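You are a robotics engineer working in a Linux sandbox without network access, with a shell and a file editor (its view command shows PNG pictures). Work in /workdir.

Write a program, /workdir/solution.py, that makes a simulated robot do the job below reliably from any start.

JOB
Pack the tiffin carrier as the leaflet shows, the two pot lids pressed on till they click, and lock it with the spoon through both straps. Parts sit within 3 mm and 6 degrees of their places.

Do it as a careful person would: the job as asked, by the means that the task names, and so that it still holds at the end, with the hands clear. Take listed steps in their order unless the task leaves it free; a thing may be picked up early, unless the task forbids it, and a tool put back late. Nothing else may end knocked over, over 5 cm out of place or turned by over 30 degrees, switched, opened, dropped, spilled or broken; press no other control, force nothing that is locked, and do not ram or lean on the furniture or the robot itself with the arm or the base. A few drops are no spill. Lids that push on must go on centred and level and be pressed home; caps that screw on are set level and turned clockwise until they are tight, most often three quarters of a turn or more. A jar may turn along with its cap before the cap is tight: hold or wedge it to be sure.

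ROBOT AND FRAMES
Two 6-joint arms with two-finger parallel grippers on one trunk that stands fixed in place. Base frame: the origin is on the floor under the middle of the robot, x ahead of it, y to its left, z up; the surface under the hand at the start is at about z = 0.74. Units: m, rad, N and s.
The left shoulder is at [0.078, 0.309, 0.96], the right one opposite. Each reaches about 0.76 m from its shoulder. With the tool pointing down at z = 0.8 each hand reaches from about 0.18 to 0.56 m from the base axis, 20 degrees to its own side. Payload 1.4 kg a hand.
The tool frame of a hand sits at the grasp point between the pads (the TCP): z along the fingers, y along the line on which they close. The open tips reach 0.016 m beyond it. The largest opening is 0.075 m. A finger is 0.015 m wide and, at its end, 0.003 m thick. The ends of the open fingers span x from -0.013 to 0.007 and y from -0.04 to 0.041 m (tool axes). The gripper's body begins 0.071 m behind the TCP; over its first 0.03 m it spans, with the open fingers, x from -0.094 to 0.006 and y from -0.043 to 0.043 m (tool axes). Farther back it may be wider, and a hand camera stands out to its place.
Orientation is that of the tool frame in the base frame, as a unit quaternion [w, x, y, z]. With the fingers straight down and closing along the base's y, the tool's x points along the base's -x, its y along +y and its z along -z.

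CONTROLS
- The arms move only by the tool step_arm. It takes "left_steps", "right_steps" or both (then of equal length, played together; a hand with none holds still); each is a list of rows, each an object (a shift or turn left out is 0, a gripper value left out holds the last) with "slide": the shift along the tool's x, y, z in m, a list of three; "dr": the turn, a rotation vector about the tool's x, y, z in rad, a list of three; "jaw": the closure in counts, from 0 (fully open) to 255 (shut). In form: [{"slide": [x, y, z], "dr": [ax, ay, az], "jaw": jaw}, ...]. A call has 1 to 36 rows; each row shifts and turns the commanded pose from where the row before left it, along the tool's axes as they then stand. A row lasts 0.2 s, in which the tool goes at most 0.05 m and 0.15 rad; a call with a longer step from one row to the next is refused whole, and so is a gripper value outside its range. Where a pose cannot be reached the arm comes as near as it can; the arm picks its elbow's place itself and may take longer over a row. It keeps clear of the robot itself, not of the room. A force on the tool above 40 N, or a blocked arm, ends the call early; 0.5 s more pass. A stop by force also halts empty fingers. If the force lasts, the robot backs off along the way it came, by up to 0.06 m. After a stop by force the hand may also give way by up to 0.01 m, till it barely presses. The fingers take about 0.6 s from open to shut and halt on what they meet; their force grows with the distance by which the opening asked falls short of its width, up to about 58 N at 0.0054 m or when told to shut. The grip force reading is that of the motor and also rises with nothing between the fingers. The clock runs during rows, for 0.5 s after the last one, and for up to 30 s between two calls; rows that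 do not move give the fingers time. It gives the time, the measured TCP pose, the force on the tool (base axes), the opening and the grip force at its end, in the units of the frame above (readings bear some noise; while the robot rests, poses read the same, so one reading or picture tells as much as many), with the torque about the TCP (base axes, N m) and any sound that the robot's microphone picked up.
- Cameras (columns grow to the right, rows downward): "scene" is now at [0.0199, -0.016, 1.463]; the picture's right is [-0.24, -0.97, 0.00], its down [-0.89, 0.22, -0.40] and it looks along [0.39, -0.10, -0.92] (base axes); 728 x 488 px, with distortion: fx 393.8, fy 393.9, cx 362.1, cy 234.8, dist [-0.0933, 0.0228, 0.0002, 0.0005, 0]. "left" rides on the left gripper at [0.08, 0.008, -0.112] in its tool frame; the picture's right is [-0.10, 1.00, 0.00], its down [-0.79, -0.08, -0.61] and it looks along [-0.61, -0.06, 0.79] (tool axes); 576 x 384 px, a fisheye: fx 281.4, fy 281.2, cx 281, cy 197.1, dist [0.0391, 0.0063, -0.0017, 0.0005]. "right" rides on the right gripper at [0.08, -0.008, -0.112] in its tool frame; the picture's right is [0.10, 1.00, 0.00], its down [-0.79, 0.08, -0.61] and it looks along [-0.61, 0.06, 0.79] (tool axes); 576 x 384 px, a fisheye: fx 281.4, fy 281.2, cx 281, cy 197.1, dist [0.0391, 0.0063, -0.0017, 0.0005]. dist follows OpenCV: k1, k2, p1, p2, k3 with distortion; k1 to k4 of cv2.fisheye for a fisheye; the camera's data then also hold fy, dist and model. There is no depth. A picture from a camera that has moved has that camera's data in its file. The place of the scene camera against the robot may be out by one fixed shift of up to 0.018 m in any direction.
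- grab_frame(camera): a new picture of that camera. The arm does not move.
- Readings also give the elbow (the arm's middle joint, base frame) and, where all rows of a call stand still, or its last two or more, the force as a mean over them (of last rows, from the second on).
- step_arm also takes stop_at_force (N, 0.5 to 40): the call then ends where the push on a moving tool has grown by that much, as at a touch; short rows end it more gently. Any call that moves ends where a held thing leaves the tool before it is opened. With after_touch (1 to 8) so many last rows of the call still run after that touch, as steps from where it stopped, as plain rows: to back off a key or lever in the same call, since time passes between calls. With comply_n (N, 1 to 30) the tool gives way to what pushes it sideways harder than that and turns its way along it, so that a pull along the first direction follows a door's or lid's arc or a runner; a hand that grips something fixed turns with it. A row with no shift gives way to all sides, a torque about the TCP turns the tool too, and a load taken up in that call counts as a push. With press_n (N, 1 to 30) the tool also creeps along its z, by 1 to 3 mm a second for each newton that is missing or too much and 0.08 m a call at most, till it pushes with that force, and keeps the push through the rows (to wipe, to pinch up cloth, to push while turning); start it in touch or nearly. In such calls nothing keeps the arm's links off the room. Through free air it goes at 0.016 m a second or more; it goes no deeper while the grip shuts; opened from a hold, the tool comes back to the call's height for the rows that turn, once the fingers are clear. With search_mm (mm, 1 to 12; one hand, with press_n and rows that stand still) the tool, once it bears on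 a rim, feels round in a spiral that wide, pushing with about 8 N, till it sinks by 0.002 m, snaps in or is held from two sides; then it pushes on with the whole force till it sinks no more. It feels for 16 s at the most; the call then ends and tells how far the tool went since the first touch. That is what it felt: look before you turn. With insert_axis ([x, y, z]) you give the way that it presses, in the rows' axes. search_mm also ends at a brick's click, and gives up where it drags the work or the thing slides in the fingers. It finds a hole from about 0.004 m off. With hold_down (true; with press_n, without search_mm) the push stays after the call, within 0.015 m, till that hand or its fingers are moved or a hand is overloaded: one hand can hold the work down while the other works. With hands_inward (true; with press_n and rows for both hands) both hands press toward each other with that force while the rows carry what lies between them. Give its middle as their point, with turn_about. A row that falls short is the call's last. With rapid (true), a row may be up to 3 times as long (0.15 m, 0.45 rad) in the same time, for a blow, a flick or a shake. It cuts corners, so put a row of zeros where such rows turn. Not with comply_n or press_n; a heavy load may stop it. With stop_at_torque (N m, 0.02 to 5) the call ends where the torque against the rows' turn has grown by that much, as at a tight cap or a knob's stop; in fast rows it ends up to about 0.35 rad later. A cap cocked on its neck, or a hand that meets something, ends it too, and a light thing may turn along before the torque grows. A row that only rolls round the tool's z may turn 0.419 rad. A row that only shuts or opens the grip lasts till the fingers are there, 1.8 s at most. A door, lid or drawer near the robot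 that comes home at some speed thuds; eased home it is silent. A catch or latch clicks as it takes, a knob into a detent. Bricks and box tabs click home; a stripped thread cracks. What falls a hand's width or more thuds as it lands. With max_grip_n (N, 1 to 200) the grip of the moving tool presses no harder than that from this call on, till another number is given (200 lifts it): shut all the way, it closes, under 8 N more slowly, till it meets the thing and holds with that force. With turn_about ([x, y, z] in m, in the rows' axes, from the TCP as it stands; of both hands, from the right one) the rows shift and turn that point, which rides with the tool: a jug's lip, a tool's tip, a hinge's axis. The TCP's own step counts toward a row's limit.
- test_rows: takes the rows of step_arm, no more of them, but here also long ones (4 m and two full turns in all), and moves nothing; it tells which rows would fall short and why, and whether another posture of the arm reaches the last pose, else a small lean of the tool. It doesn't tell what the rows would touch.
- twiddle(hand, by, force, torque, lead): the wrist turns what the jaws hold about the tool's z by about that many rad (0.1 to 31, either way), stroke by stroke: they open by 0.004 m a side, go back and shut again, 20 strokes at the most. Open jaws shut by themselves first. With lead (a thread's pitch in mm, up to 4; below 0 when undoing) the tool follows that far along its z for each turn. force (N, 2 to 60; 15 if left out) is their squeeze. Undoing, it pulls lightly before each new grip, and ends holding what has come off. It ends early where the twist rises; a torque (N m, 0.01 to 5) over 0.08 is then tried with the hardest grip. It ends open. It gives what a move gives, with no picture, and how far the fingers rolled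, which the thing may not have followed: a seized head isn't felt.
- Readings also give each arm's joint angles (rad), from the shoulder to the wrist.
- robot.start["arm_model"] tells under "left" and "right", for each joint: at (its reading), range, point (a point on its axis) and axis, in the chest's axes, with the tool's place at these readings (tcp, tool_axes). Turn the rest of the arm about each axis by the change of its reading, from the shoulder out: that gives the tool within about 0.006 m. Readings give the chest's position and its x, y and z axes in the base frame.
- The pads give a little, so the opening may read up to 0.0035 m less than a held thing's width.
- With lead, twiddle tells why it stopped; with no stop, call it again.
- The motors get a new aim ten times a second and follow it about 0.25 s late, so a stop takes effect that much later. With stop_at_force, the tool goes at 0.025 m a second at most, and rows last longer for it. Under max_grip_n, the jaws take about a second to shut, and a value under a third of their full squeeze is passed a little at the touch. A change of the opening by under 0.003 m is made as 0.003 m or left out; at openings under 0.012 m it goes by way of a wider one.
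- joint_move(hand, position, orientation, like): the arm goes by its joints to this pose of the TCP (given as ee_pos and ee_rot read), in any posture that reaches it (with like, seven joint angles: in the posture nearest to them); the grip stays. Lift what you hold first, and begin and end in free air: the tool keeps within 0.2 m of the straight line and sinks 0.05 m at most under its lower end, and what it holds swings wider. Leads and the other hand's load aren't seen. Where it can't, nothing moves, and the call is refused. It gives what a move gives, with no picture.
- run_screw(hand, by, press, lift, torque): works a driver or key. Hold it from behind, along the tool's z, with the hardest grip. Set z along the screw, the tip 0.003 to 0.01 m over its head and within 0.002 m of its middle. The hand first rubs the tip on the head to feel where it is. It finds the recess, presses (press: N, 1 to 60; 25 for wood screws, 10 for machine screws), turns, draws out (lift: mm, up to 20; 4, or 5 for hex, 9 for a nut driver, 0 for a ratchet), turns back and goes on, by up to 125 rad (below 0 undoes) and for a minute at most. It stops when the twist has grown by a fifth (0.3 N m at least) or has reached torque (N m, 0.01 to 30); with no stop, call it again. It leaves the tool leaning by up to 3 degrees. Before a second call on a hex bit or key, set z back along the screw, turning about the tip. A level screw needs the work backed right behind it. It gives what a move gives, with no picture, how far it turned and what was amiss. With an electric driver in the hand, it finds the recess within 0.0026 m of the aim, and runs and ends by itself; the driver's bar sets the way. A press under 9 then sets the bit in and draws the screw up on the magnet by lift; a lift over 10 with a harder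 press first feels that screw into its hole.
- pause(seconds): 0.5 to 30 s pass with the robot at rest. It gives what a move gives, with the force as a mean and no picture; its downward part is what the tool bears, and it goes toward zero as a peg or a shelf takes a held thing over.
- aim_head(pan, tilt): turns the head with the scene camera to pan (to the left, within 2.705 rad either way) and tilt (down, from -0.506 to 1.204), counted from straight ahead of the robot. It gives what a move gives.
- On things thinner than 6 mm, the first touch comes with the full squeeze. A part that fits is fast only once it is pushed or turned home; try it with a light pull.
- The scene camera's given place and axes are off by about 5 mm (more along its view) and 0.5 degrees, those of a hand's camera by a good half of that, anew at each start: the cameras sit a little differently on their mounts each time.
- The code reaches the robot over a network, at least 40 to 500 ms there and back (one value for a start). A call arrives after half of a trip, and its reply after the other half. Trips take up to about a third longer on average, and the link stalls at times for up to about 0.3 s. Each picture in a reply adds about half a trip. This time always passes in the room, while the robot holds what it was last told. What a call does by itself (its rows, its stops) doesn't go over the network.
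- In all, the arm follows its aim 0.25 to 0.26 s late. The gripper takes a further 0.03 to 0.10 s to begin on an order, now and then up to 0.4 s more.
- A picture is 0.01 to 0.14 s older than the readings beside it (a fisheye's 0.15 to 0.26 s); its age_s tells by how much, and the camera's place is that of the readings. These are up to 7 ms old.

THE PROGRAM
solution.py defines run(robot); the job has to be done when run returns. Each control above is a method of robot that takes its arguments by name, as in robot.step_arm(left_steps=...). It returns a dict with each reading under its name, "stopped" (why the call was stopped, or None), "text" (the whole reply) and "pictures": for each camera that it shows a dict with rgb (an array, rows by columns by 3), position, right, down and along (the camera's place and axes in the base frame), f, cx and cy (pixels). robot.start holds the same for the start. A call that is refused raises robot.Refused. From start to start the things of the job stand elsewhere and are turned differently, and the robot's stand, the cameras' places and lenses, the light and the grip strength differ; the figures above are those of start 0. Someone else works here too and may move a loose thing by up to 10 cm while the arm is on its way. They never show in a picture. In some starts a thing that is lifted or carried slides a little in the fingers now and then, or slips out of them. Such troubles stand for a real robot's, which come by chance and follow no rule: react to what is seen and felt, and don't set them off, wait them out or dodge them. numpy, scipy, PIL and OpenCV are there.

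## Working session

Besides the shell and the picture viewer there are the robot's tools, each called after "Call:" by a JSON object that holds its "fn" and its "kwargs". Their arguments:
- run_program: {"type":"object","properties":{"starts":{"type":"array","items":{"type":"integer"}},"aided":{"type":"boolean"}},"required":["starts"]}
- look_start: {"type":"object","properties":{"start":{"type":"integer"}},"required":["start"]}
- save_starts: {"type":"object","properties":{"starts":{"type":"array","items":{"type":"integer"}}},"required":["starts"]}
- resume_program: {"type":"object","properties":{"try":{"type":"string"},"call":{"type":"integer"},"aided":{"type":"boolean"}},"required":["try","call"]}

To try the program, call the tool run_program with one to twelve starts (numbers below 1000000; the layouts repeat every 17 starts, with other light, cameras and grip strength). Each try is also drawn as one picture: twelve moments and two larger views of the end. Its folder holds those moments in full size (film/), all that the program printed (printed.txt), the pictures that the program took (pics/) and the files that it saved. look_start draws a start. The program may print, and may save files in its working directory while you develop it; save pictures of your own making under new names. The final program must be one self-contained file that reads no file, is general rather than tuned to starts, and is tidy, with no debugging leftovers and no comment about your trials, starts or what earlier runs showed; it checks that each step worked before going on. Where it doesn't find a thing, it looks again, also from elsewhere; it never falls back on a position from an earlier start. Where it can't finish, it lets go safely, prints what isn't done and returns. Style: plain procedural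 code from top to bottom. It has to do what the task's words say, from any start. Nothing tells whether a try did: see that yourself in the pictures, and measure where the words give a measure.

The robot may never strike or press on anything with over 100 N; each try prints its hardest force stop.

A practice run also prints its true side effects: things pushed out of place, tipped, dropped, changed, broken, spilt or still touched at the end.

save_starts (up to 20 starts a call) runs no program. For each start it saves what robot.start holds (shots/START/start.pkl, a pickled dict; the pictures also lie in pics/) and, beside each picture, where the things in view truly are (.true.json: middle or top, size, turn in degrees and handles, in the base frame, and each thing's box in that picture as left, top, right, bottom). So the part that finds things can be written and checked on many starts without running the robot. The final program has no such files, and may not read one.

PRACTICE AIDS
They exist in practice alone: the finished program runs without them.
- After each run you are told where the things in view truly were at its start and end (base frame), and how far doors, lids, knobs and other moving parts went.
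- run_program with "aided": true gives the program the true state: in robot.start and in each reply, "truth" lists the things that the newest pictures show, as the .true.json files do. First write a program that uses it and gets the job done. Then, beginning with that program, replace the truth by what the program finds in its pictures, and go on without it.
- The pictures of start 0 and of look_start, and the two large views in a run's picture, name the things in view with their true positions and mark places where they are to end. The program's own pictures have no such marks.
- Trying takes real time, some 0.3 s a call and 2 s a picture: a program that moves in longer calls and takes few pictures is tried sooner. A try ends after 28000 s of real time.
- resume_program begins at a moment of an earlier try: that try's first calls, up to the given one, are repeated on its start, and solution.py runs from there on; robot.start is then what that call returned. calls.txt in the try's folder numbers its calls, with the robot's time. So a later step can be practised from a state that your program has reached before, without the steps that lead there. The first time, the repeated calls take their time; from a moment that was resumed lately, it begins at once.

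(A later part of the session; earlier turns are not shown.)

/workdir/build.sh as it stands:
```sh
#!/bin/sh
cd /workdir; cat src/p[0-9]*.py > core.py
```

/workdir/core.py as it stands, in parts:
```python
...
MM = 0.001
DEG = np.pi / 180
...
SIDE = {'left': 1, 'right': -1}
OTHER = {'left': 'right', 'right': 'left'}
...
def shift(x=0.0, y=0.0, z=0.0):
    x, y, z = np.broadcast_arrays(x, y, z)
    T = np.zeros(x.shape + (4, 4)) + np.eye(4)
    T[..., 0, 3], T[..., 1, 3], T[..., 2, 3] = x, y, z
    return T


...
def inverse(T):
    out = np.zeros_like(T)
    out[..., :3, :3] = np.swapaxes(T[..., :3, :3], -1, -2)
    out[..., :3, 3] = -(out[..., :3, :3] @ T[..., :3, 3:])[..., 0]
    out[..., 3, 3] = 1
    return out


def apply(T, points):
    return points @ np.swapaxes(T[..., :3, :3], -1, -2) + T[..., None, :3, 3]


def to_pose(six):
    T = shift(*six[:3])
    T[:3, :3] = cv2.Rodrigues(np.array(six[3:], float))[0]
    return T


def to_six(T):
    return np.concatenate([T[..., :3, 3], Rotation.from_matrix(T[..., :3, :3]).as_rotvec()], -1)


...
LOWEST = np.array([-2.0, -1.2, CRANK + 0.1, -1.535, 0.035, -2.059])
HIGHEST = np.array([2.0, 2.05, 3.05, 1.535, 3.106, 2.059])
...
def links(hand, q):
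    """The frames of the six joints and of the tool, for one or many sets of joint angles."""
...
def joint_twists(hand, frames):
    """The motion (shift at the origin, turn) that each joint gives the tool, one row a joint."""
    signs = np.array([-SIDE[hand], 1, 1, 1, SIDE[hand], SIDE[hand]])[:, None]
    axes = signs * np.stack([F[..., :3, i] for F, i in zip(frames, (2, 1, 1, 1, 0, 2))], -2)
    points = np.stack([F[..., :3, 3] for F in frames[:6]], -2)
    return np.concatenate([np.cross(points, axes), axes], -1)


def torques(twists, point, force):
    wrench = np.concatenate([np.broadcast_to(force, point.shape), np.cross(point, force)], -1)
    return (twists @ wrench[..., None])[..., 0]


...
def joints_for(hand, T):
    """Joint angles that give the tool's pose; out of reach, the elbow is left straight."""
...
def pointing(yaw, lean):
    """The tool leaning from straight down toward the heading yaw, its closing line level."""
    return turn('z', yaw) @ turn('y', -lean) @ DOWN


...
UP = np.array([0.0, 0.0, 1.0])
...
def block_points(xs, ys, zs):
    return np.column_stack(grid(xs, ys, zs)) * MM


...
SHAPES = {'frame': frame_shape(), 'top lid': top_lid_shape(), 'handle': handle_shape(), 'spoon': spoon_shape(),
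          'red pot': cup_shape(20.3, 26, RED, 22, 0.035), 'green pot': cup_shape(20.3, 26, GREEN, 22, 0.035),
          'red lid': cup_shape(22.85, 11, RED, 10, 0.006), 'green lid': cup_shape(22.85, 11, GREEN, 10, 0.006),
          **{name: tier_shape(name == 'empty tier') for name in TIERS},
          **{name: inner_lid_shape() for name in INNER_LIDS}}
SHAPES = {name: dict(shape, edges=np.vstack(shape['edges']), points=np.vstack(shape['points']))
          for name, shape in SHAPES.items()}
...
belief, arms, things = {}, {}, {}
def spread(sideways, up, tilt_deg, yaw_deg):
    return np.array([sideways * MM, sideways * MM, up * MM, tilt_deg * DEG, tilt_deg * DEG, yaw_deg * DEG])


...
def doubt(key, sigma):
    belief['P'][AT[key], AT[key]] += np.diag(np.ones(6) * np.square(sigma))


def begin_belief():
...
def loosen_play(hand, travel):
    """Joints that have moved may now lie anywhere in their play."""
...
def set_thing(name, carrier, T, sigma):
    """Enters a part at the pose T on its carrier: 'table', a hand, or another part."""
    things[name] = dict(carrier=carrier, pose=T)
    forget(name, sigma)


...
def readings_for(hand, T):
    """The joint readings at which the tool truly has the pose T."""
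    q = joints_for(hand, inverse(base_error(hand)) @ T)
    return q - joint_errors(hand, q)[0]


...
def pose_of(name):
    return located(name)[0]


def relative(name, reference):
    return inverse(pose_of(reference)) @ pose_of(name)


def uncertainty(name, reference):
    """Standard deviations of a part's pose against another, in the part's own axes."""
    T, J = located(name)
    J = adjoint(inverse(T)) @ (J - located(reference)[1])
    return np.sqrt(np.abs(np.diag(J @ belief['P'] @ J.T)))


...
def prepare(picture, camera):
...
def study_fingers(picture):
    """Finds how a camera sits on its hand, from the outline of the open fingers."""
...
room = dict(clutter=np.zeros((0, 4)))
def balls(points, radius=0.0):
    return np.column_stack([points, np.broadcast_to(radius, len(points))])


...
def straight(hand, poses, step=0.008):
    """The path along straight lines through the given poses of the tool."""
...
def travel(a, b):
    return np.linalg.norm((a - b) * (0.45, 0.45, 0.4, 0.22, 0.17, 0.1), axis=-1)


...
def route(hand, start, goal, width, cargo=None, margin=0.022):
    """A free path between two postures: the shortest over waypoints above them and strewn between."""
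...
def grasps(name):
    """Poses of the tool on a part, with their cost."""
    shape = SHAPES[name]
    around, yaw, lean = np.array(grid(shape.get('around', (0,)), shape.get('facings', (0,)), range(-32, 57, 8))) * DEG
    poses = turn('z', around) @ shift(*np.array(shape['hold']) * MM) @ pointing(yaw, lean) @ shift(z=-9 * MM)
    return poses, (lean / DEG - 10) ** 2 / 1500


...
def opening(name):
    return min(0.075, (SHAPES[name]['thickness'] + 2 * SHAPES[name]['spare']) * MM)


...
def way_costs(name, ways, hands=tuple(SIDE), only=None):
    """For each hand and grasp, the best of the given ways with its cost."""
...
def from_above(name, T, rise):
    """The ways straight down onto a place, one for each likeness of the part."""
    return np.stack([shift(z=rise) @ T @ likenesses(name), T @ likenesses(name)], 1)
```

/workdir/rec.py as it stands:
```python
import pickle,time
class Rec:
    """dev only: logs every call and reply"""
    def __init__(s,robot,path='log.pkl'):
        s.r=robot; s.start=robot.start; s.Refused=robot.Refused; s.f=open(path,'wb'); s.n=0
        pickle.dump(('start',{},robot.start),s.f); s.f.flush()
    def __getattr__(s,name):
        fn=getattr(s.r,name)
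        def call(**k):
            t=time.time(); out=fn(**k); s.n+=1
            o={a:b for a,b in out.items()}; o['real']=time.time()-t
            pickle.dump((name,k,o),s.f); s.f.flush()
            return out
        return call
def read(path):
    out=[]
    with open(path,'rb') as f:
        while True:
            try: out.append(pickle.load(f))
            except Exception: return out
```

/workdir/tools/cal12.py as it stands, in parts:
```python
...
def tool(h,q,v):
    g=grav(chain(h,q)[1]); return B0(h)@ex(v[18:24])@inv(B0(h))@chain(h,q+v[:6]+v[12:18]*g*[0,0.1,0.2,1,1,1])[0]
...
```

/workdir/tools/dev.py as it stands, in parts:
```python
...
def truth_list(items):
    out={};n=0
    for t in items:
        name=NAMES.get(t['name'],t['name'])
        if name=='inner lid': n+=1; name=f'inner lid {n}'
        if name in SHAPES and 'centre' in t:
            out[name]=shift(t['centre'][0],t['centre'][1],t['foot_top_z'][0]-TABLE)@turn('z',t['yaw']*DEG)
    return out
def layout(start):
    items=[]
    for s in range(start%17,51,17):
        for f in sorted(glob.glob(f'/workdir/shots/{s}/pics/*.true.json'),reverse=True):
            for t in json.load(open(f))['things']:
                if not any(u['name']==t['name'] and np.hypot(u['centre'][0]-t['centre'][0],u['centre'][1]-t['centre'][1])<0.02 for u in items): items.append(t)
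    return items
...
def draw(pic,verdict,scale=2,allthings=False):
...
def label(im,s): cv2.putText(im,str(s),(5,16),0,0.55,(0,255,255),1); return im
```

```bash
cd /workdir; cat > src/p5_move.py <<'EOF'
# ---------------------------------------------------------------- moving the arms
# A joint trails its aim by its friction and gives way to loads; the aims sent make up for both.

STIFFNESS = np.array([80, 80, 80, 10, 10, 10])
FRICTION = np.array([5, 11, 10.5, 7, 8, 7]) * 1e-3
PARKED = {hand: joints_for(hand, shift(0.1, 0.56 * side, 1.06) @ pointing(1.35 * side, 0.3)) for hand, side in SIDE.items()}


def read_arms(reply):
    for hand, arm in arms.items():
        q = np.delete(reply[hand + '_joint angles'], 2)
        loosen_play(hand, q - arm.get('q', q))
        arm.update(q=q, width=reply[hand + '_gripper_width'])


def begin_arms(robot):
    for hand in SIDE:
        arms[hand] = dict(load=np.zeros(3), load_at=np.zeros(3), friction=FRICTION.copy(), gap=0.075)
    read_arms(robot.start)
    for hand in SIDE:
        take_aim(robot, hand)


def take_aim(robot, hand):
    """Sets the arm's aim to where it stands, so that the aim is known."""
    arm = arms[hand]
    arm.update(slack=np.zeros(6), aim=np.clip(arm['q'] - giving(hand, arm['q'], arm['load']), LOWEST + 0.005, HIGHEST - 0.005))
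    T = links(hand, arm['aim'])[6]
    read_arms(robot.joint_move(hand=hand, position=T[:3, 3].tolist(),
                               orientation=np.roll(Rotation.from_matrix(T[:3, :3]).as_quat(), 1).tolist()))


def giving(hand, q, load):
    frames = links(hand, q)
    point = apply(frames[6], arms[hand]['load_at'][None])[..., 0, :]
    return torques(joint_twists(hand, frames), point, load) / STIFFNESS


def paced(path, speed):
    """A path as rows of 0.2 s that speed up and slow down smoothly."""
    along = np.r_[0, np.cumsum(np.maximum(travel(path[1:], path[:-1]), 0.2 * np.abs(np.diff(path, axis=0)).max(1)))]
    count = int(along[-1] / (0.2 * speed) + 0.7) + 1
    pace = np.minimum(np.minimum(np.arange(1, count + 3), np.arange(count + 2, 0, -1)), 3) if count > 1 else np.ones(1)
    marks = along[-1] * np.cumsum(pace) / pace.sum()
    return np.column_stack([np.interp(marks, along, joint) for joint in path.T])


def rows_to(hand, aims):
    """The rows that lead from the present aim through the given ones."""
    rows, T = [], links(hand, arms[hand]['aim'])[6]
    for goal in links(hand, aims)[6]:
        step = to_six(inverse(T) @ goal)
        for left in range(int(max(np.linalg.norm(step[:3]) / 0.048, np.linalg.norm(step[3:]) / 0.145)) + 1, 0, -1):
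            step = to_six(inverse(T) @ goal) / left
            rows.append(dict(slide=step[:3].tolist(), dr=step[3:].tolist()))
            T = T @ to_pose(step)
    return rows


def send(robot, hand, rows):
    """Plays rows; returns the last reply, which tells whether they were cut short."""
    for first in range(0, len(rows), 36):
        reply = robot.step_arm(**{hand + '_steps': rows[first:first + 36]})
        read_arms(reply)
        if reply['stopped']:
            take_aim(robot, hand)
            break
    return reply


def jaw_for(gap):
    return int(np.clip(round(255 - gap / 0.075 * 247), 0, 255)) if gap < 0.075 else 0


def drive(robot, hand, path, speed=0.2, load=None, gap=None):
    """Follows a path, while the load borne and the fingers' opening go over to new values."""
    arm = arms[hand]
    goals = paced(np.vstack([arm['q'], path]), speed)
    load = arm['load'] if load is None else np.array(load, float)
    if len(goals) < 3 and np.linalg.norm(load - arm['load']) > 1:
        goals = np.vstack([goals, goals[[-1, -1]]])
    loads = arm['load'] + np.linspace(0, 1, len(goals) + 1)[1:, None] * (load - arm['load'])
    slacks, last = [arm['slack']], arm['q']
    for q in goals:
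        moving = np.abs(q - last) > 0.0012
        slacks.append(np.where(moving, arm['friction'] * np.sign(q - last), slacks[-1]))
        last = np.where(moving, q, last)
    aims = np.clip(goals + slacks[1:] - giving(hand, goals, loads), LOWEST + 0.002, HIGHEST - 0.002)
    rows = rows_to(hand, aims) + [{}, {}]
    if gap is not None and gap != arm['gap']:
        rows[0] = dict(rows[0], jaw=jaw_for(gap))
        arm['gap'] = gap
    arm.update(aim=aims[-1], slack=slacks[-1], load=load, wanted=goals[-1])
    return send(robot, hand, rows)


def nudge(robot, hand, T):
    """A small move to a pose nearby, reckoned from where the joints stand against their aims."""
    arm = arms[hand]
    miss = readings_for(hand, T) - arm['q']
    slack = arm['aim'] + giving(hand, arm['q'], arm['load']) - arm['q']
    moving, way = np.abs(miss) > 0.0012, np.sign(miss)
    step = np.where(moving, miss + np.where(way == np.sign(arm['slack']), 0, 2 * way * arm['friction']), 0)
    aim = np.clip(arm['aim'] + step, LOWEST + 0.002, HIGHEST - 0.002)
    rows = rows_to(hand, np.linspace(arm['aim'], aim, 3)[1:]) + [{}, {}]
    arm.update(aim=aim, slack=np.where(moving, way * arm['friction'], arm['slack']), wanted=arm['q'] + miss)
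    return send(robot, hand, rows)


def fingers(robot, hand, gap):
    arms[hand]['gap'] = gap
    return send(robot, hand, [dict(jaw=jaw_for(gap)), {}, {}])


def cargo_of(hand):
    return next(((name, relative(name, hand)) for name in things if things[name]['carrier'] == hand), None)


def go(robot, hand, goal, gap=None):
    """Takes a free way to a posture."""
    arm, cargo = arms[hand], cargo_of(hand)
    path = route(hand, arm['q'], goal, max(arm['width'], gap or 0), cargo)
    return drive(robot, hand, path, 0.12 if cargo else 0.2, gap=gap)


def slide(robot, hand, poses, speed=0.06, load=None):
    """Goes straight through the given poses of the tool."""
    return drive(robot, hand, straight(hand, [pose_of(hand), *poses])[1:], speed, load)


def park(robot, hand):
    if travel(arms[hand]['q'], PARKED[hand]) > 0.03:
        go(robot, hand, PARKED[hand])


def picture_of(robot, camera):
    return prepare(robot.grab_frame(camera=camera)['pictures'][camera], camera)


def look(robot, camera):
    for name, thing in things.items():
        if thing['carrier'] in SIDE:
            doubt(name, spread(0.5, 0.5, 0.5, 0.5))
    return study(picture_of(robot, camera))


EOF
cat > devrun.py <<'EOF'
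"""dev only: logging, overlays, truth initialisation, checkpoints"""
import sys,os,time,pickle,glob,json
sys.path.insert(0,'/workdir'); sys.path.insert(0,'/workdir/tools')
import numpy as np, cv2
import core as C
from core import *
from dev import draw,label,layout,truth_list
from rec import Rec
np.set_printoptions(precision=1,suppress=True,linewidth=200)
U=np.r_[[1e3]*3,[1/DEG]*3]
N={'pic':0}
def hook(robot,overlay=True):
    R=Rec(robot); st=C.study; sd=C.send
    os.makedirs('ov',exist_ok=True)
    def study(p,*a,**k):
        v=st(p,*a,**k); N['pic']+=1
        print(f"   [{R.n}] pic{N['pic']} {p['camera']}",' '.join(f"{a[:3]}{a[-1]}{'' if f['good'] else '!'}:{f['share']:.2f}/{f['surprise']:.0f}" for a,f in v.items() if not f['good'] or f['surprise']>8 or things[a]['carrier']!='table' or a=='frame'))
        if overlay: cv2.imwrite(f"ov/{N['pic']:03d}.jpg",label(draw(p,v,1.5),f"{N['pic']} {p['camera']} call {R.n}"),[cv2.IMWRITE_JPEG_QUALITY,88])
        return v
    def send(robot,hand,rows):
        r=sd(robot,hand,rows); a=arms[hand]
        txt=r['text']; snd=[l for l in txt.split('\n') if 'sound' in l.lower() or 'hear' in l.lower() or 'short' in l.lower()]
        print(f"   [{R.n}] t={r['t']:.0f} {hand[0]} rows {len(rows)} miss {(a['q']-a.get('wanted',a['q']))*1e3} slack {(a['aim']+giving(hand,a['q'],a['load'])-a['q'])*1e3} w {a['width']*1e3:.1f} F {np.array(r[hand+'_force'])}",r['stopped'] or '',*snd)
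        return r
    C.study=study; C.send=send
    return R
def which_layout(robot):
    p=np.array(robot.start['right_ee_pos']+robot.start['left_ee_pos'])
    return int(np.argmin([np.abs(p-np.array(o['right_ee_pos']+o['left_ee_pos'])).sum() for o in (pickle.load(open(f'/workdir/shots/{s}/start.pkl','rb')) for s in range(17))]))
def save(R,name):
    pickle.dump((belief,arms,things,room),open(f'ck_{name}.pkl','wb')); print(f'== checkpoint {name} at call {R.n}')
def load(path):
    for d,s in zip((belief,arms,things,room),pickle.load(open(path,'rb'))): d.clear(); d.update(s)
def six(T): return to_six(T)*U
EOF
cat > solution.py <<'EOF'
import sys
sys.path.insert(0,'/workdir')
from devrun import *
def Z(z,y=0,x=0): return shift(x*MM,y*MM,z*MM)
def align(robot,hand,name,goal,tol=0.001,n=4):
    for i in range(n):
        C.look(robot,hand); T=goal(); e=to_six(inverse(T)@pose_of(hand)); print('  align',e*U)
        if np.linalg.norm(e[:3])<tol and np.linalg.norm(e[3:])<0.015: return
        C.nudge(robot,hand,T)
def move(robot,name,G,rise):
    print('=====',name)
    a=way_costs(name,from_above(name,pose_of(name),0.045)); b=way_costs(name,from_above(name,pose_of('frame')@G,rise))
    both={k:a[k][0]+b[k][0] for k in a if k in b}; k=min(both,key=both.get); hand,j=k; g=grasps(name)[0][j]; print(k,both[k],six(g))
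    park(robot,OTHER[hand])
    S=inverse(pose_of(name))@a[k][1][-1]; Q=inverse(pose_of('frame'))@b[k][1][-1]
    grip=lambda: pose_of(name)@S@g
    go(robot,hand,readings_for(hand,shift(z=0.045)@grip()),opening(name))
    align(robot,hand,name,lambda:shift(z=0.045)@grip(),0.002)
    slide(robot,hand,[grip()])
    align(robot,hand,name,grip,0.0015,3)
    fingers(robot,hand,0)
    T=relative(name,hand)@S; set_thing(name,hand,T,spread(2,2,2,2)); arms[hand]['load_at']=apply(T,UP[None]*0.3*SHAPES[name]['height']*MM)[0]
    C.look(robot,hand); print('  in hand',six(g@relative(name,hand)))
    slide(robot,hand,[shift(z=0.008)@pose_of(hand)],load=(0,0,-9.81*SHAPES[name]['mass']))
    slide(robot,hand,[shift(z=0.04)@pose_of(hand)]); doubt(name,spread(2,2,3,2))
    C.look(robot,hand); print('  in hand',six(g@relative(name,hand)),uncertainty(name,hand)*U)
    at=lambda z: pose_of('frame')@shift(z=z)@Q@inverse(relative(name,hand))
    go(robot,hand,readings_for(hand,at(rise+0.006)))
    align(robot,hand,name,lambda:at(rise+0.006),0.001,5); print('  unc',uncertainty(name,'frame')*U,'in hand',six(g@relative(name,hand)))
    save(robot,name[:4]+name[-1]+'_hover')
    if rise>0.08:
        slide(robot,hand,[at(rise-0.03)]); doubt('frame',spread(1,0.3,0.3,1)); C.look(robot,hand); print('  rel',six(inverse(Q)@relative(name,'frame')))
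    slide(robot,hand,[at(0.02)]); doubt('frame',spread(1,0.3,0.3,1))
    align(robot,hand,name,lambda:at(0.02),0.001,3)
    slide(robot,hand,[at(0.0)],0.03); doubt('frame',spread(1,0.3,0.3,1)); C.look(robot,hand); print('  rel',six(inverse(Q)@relative(name,'frame')))
    slide(robot,hand,[at(-0.004)],0.03,load=(0,0,0)); doubt('frame',spread(1,0.3,0.3,1)); C.look(robot,hand); print('  rel',six(inverse(Q)@relative(name,'frame')))
    fingers(robot,hand,opening(name))
    set_thing(name,'frame',relative(name,'frame'),spread(2,3,2,2)); doubt('frame',spread(1,0.3,0.3,1))
    slide(robot,hand,[shift(z=0.04)@pose_of(hand)]); C.look(robot,hand); print('  final',six(relative(name,'frame')),uncertainty(name,'frame')*U)
    slide(robot,hand,[shift(z=max(0.01,rise-0.04))@pose_of(hand)],0.1); C.look(robot,hand); print('  final',six(relative(name,'frame')),uncertainty(name,'frame')*U,'frame',six(relative('frame','table')))
    save(robot,name[:4]+name[-1]+'_done')
def run(robot):
    lay=which_layout(robot); print('layout',lay); start=robot.start; robot=hook(robot)
    begin_belief(); begin_arms(robot)
    for n,T in truth_list(layout(lay)).items(): set_thing(n,'table',T,spread(1,0.2,0.1,1 if 'period' in SHAPES[n] else 0.01))
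    room['clutter']=balls(block_points((630,),np.arange(-430,0,20),np.arange(740,1010,20)),0.01)
    for h,s in SIDE.items():
        p=prepare(start['pictures'][h],h); study_fingers(p); C.study(p)
    for h,s in SIDE.items():
        for y,yaw in ((0.12,-0.7),(0.33,0.3)):
            go(robot,h,readings_for(h,shift(0.3,y*s,1.03)@pointing(yaw*s,0.25))); p=picture_of(robot,h); study_fingers(p); C.study(p)
        park(robot,h)
    save(robot,'survey')
    move(robot,'rice tier',Z(3),0.2)
    move(robot,'inner lid 1',Z(38),0.05)
    move(robot,'chapati tier',Z(50),0.155)
    for h in SIDE: park(robot,h)
    C.look(robot,'scene')
EOF
sh build.sh; cat > tools/fake.py <<'EOF'
"""dry run without pictures: checks that the code runs"""
import sys,os,pickle; sys.path.insert(0,'/workdir'); os.makedirs('/tmp/fake',exist_ok=True); os.chdir('/tmp/fake')
import numpy as np
from core import *
class Fake:
    Refused=ValueError
    def __init__(s,n):
        s.start=pickle.load(open(f'/workdir/shots/{n}/start.pkl','rb')); s.o={k:v for k,v in s.start.items() if k!='pictures'}; s.T={}
    def set(s,h,T):
        s.T[h]=T; s.o=dict(s.o); s.o[h+'_joint angles']=list(np.insert(joints_for(h,T),2,0)); s.o['stopped']=None; return s.o
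    def joint_move(s,hand,position,orientation,**k):
        T=shift(*position); T[:3,:3]=Rotation.from_quat(np.roll(orientation,-1)).as_matrix(); return s.set(hand,T)
    def step_arm(s,**k):
        for h in SIDE:
            if h+'_steps' not in k: continue
            T=s.T[h]
            for r in k[h+'_steps']:
                assert np.linalg.norm(r.get('slide',[0]))<=0.05 and np.linalg.norm(r.get('dr',[0]))<=0.15
                T=T@to_pose(r.get('slide',[0,0,0])+r.get('dr',[0,0,0]))
                if 'jaw' in r: s.o[h+'_gripper_width']=0.075*(1-r['jaw']/255)
            s.set(h,T)
        return s.o
    def aim_head(s,**k): return s.o
    def grab_frame(s,camera): p=dict(s.start['pictures'][camera]); p['rgb']=p['rgb']*0; return dict(pictures={camera:p})
import solution
solution.run(Fake(int(sys.argv[1])))
EOF
time python tools/fake.py 12 | grep -v '^   \[' | cut -c1-150 | grep -v align | tail -40
```

```text
layout 12
== checkpoint survey at call 12
===== rice tier
('right', 8) 3.9097150230240114 [  6.8  55.   51.6  15.5 147.3  -4.4]
  in hand [ -7.1   4.6 -15.7   1.3   0.5   0.5]
  in hand [ -7.1   4.6 -15.7   1.3   0.5   0.5] [2.9 2.9 2.9 3.7 3.7 2.9]
  unc [4.3 5.4 4.2 3.9 3.9 3.2] in hand [ -7.1   4.6 -15.7   1.3   0.5   0.5]
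== checkpoint ricer_hover at call 44
  rel [  7.  -11.1 184.8  -3.5  -1.6   0.3]
  rel [ 9.7 -8.4  5.4 -1.9 -1.6  0.6]
  rel [ -7.4   5.1 -10.6   1.1   1.   -0.8]
  final [  7.4  -5.1  -7.6  -1.5   1.7 179.2] [2. 2. 3. 2. 2. 2.]
  final [  7.4  -5.1  -7.6  -1.5   1.7 179.2] [2. 2. 3. 2. 2. 2.] frame [ 424.4 -160.6    0.1   -0.3   -0.5  -97.8]
== checkpoint ricer_done at call 62
===== inner lid 1
('right', 5) 0.053078947520564634 [ -1.3   0.   20.9   0.  172.    0. ]
  in hand [-7.7  7.1 -6.3  1.6  0.6  0.3]
  in hand [-7.7  7.1 -6.3  1.6  0.6  0.3] [2.9 2.9 2.9 3.7 3.7 2.9]Traceback (most recent call last):
  File "/workdir/tools/fake.py", line 26, in <module>
    solution.run(Fake(int(sys.argv[1])))
    ~~~~~~~~~~~~^^^^^^^^^^^^^^^^^^^^^^^^
  File "/workdir/solution.py", line 55, in run
    move(robot,'inner lid 1',Z(38),0.05)
    ~~~~^^^^^^^^^^^^^^^^^^^^^^^^^^^^^^^^
  File "/workdir/solution.py", line 28, in move
    go(robot,hand,readings_for(hand,at(rise+0.006)))
    ~~^^^^^^^^^^^^^^^^^^^^^^^^^^^^^^^^^^^^^^^^^^^^^^
  File "/workdir/core.py", line 1097, in go
    path = route(hand, arm['q'], goal, max(arm['width'], gap or 0), cargo)
  File "/workdir/core.py", line 913, in route
    raise Trouble(f'no free way for the {hand} hand')
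core.Trouble: no free way for the right hand

real	0m17.131s
user	0m16.425s
sys	0m0.471s
```

```bash
cd /workdir; sed -i "s/Z(38),0.05)/Z(38),0.2)/" solution.py
```

```text
(no output)
```

Call:
{"fn": "run_program", "kwargs": {"starts": [12]}}

```text
start 12: the program ran to its end; ended at 233 s after 147 calls; force stops 1, the hardest at 52 N; side effects: none; picture: runs/009_start12/film.png
truly, at the start (base frame, m): tiffin frame middle [0.424, -0.16, 0.854], turned -97.0 degrees; rice tier middle [0.494, -0.006, 0.765], turned -94.0 degrees; inner lid middle [0.248, -0.329, 0.747], turned -173.0 degrees; curry tier middle [0.567, 0.172, 0.765], turned -116.0 degrees; inner lid middle [0.412, -0.447, 0.747], turned -84.0 degrees; chapati tier middle [0.307, 0.014, 0.765], turned -93.0 degrees; inner lid middle [0.5, -0.315, 0.747], turned -96.0 degrees; empty tier middle [0.312, 0.181, 0.765], turned -96.0 degrees; green chutney pot middle [0.197, 0.211, 0.753], turned 7.0 degrees; red pickle pot middle [0.473, 0.321, 0.753], turned -23.0 degrees; top lid middle [0.328, -0.618, 0.75], turned 29.0 degrees; carrying handle middle [0.284, -0.147, 0.764], turned -99.0 degrees; locking spoon middle [0.526, -0.502, 0.756], turned -107.0 degrees; green pot lid middle [0.231, -0.442, 0.745], turned 72.0 degrees; red pot lid middle [0.541, -0.199, 0.745], turned 178.0 degrees; tiffin leaflet middle [0.7, -0.223, 0.873], turned -95.0 degrees
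truly, at the end (base frame, m): tiffin frame middle [0.428, -0.16, 0.854], turned -96.0 degrees; rice tier middle [0.429, -0.16, 0.77], turned -96.0 degrees; curry tier middle [0.567, 0.172, 0.765], turned -116.0 degrees; inner lid middle [0.412, -0.447, 0.747], turned -84.0 degrees; chapati tier middle [0.429, -0.159, 0.815], turned -97.0 degrees; inner lid middle [0.5, -0.315, 0.747], turned -96.0 degrees; empty tier middle [0.312, 0.181, 0.765], turned -96.0 degrees; green chutney pot middle [0.197, 0.211, 0.753], turned 7.0 degrees; red pickle pot middle [0.473, 0.321, 0.753], turned -23.0 degrees; top lid middle [0.328, -0.618, 0.75], turned 29.0 degrees; carrying handle middle [0.284, -0.147, 0.764], turned -99.0 degrees; locking spoon middle [0.526, -0.502, 0.756], turned -107.0 degrees; green pot lid middle [0.231, -0.442, 0.745], turned 72.0 degrees; red pot lid middle [0.541, -0.199, 0.745], turned 178.0 degrees; urn lid middle [0.34, 0.62, 0.759], turned -90.0 degrees; sealing ring middle [0.345, 0.43, 0.745], turned -90.0 degrees
  -10.6 159.3  -5.1  -3.3  -1. ]
   [129] t=208 r rows 20 miss [   7.8 -162.   -81.1  131.6   62.6    6.1] slack [  -2.8  173.2   93.4 -129.4  -58.4  -11.5] w 7.5 F [-10.2  -3.   32. ] 
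   [130] pic59 right char!:0.12/10 ricr!:0.45/6 frae:0.73/5 inn1!:0.27/0 curr!:0.00/0 redd!:0.07/1
  align [-11.9   2.9 -72.3   7.3   1.   -2. ]
   [132] t=209 r rows 4 miss [  30.8 -171.4  -81.5  141.8   77.1   16.8] slack [ 0.  -7.  -6.1  7.6 -0.  -0.1] w 2.8 F [ 0.5 -0.2  0. ] stopped in row 2 (right hand): the force on the tool passed its limit at 52 N (the readings are from after the stop); the commanded pose is now the measured one
   [133] pic60 right char:0.64/11 ricr!:0.06/0 frae!:0.94/33 inn1!:0.12/1
  align [-10.6   3.8 -72.9   4.5   2.5  -2. ]
   [134] t=212 r rows 4 miss [ -9.5  -2.6   3.2  -4.3  -4.1 -16.8] slack [-0.5 17.7 10.5 -6.6 -7.   2.3] w 2.8 F [-0.4  0.3 -0.7] 
   [135] pic61 right char:0.84/0 ricr!:0.22/0 frae!:0.92/62
  align [ 2.2 -1.4 -1.   0.   0.1 -0.4]
   [136] t=213 r rows 4 miss [ 2.9  0.   3.7 -8.1  0.1  6.3] slack [ 6.6 17.6  6.8  1.5 -7.1 10. ] w 2.7 F [ 0.3 -0.6 -1.4] 
   [137] t=216 r rows 10 miss [-2.7 -6.6 -6.5  3.7 -1.9 -1. ] slack [-2.3 17.7 17.2 -9.9 -6.  -5.7] w 2.7 F [0.  0.7 0. ] 
   [138] pic62 right char:0.79/0 ricr!:0.42/12 frae:0.90/12
  rel [ 0.8  0.1  3.5  0.3  0.1 -0.9]
   [139] t=218 r rows 7 miss [ 0.7 -2.3 -5.8  9.  -3.4  3.9] slack [ -5.7  13.3  16.3 -16.   -4.6 -10.9] w 2.7 F [ 1.7 -0.2  5.6] 
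   [140] pic63 right char:0.88/1 ricr:0.61/1 frae:0.76/15
  rel [ 0.8  0.1 -0.7 -0.  -0.4 -0.8]
   [141] t=220 r rows 3 miss [ 0.7 -4.3 -5.8  9.  -2.4  5.9] slack [ -5.7  15.3  16.3 -16.   -5.6 -12.9] w 19.7 F [-0.3 -0.3  0.4] 
   [142] t=223 r rows 10 miss [-3.3  2.6  4.1 -2.7 -3.3 -1.3] slack [ -1.7 -13.6 -14.6   9.7  -4.7  -5.7] w 19.7 F [-0.1  0.2 -2.2] 
   [143] pic64 right ricr!:0.51/1 frae:0.97/6 char:0.86/0
  final [ -0.7   0.5  49.8   2.1  -0.4 179.1] [0.3 0.2 0.3 0.2 0.2 0.1]
   [144] t=227 r rows 15 miss [-4.9 -0.7  1.   2.4 -2.3 -2.9] slack [ -0.1  11.7 -11.5   4.6  -5.7  -4.1] w 19.7 F [-4.  -1.7 -3.6] 
   [145] pic65 right char:0.95/0 ricr!:0.11/1 frae:1.00/0
  final [ -0.7   0.5  49.7   2.1  -0.4 179.1] [0.3 0.2 0.3 0.2 0.2 0.1] frame [ 427.5 -160.7   -0.1   -1.2   -0.4  -95.8]
== checkpoint chapr_done at call 145
   [146] t=233 r rows 27 miss [ 1.   1.4 -8.5  2.8  1.9  3.9] slack [ -6.  -12.4  -2.   -9.8   6.1   3.1] w 19.7 F [-0.2  1.8 -3.2] 
   [147] pic66 scene char:0.99/4 frae:0.89/3 ricr!:0.11/0 topd:1.00/9
```

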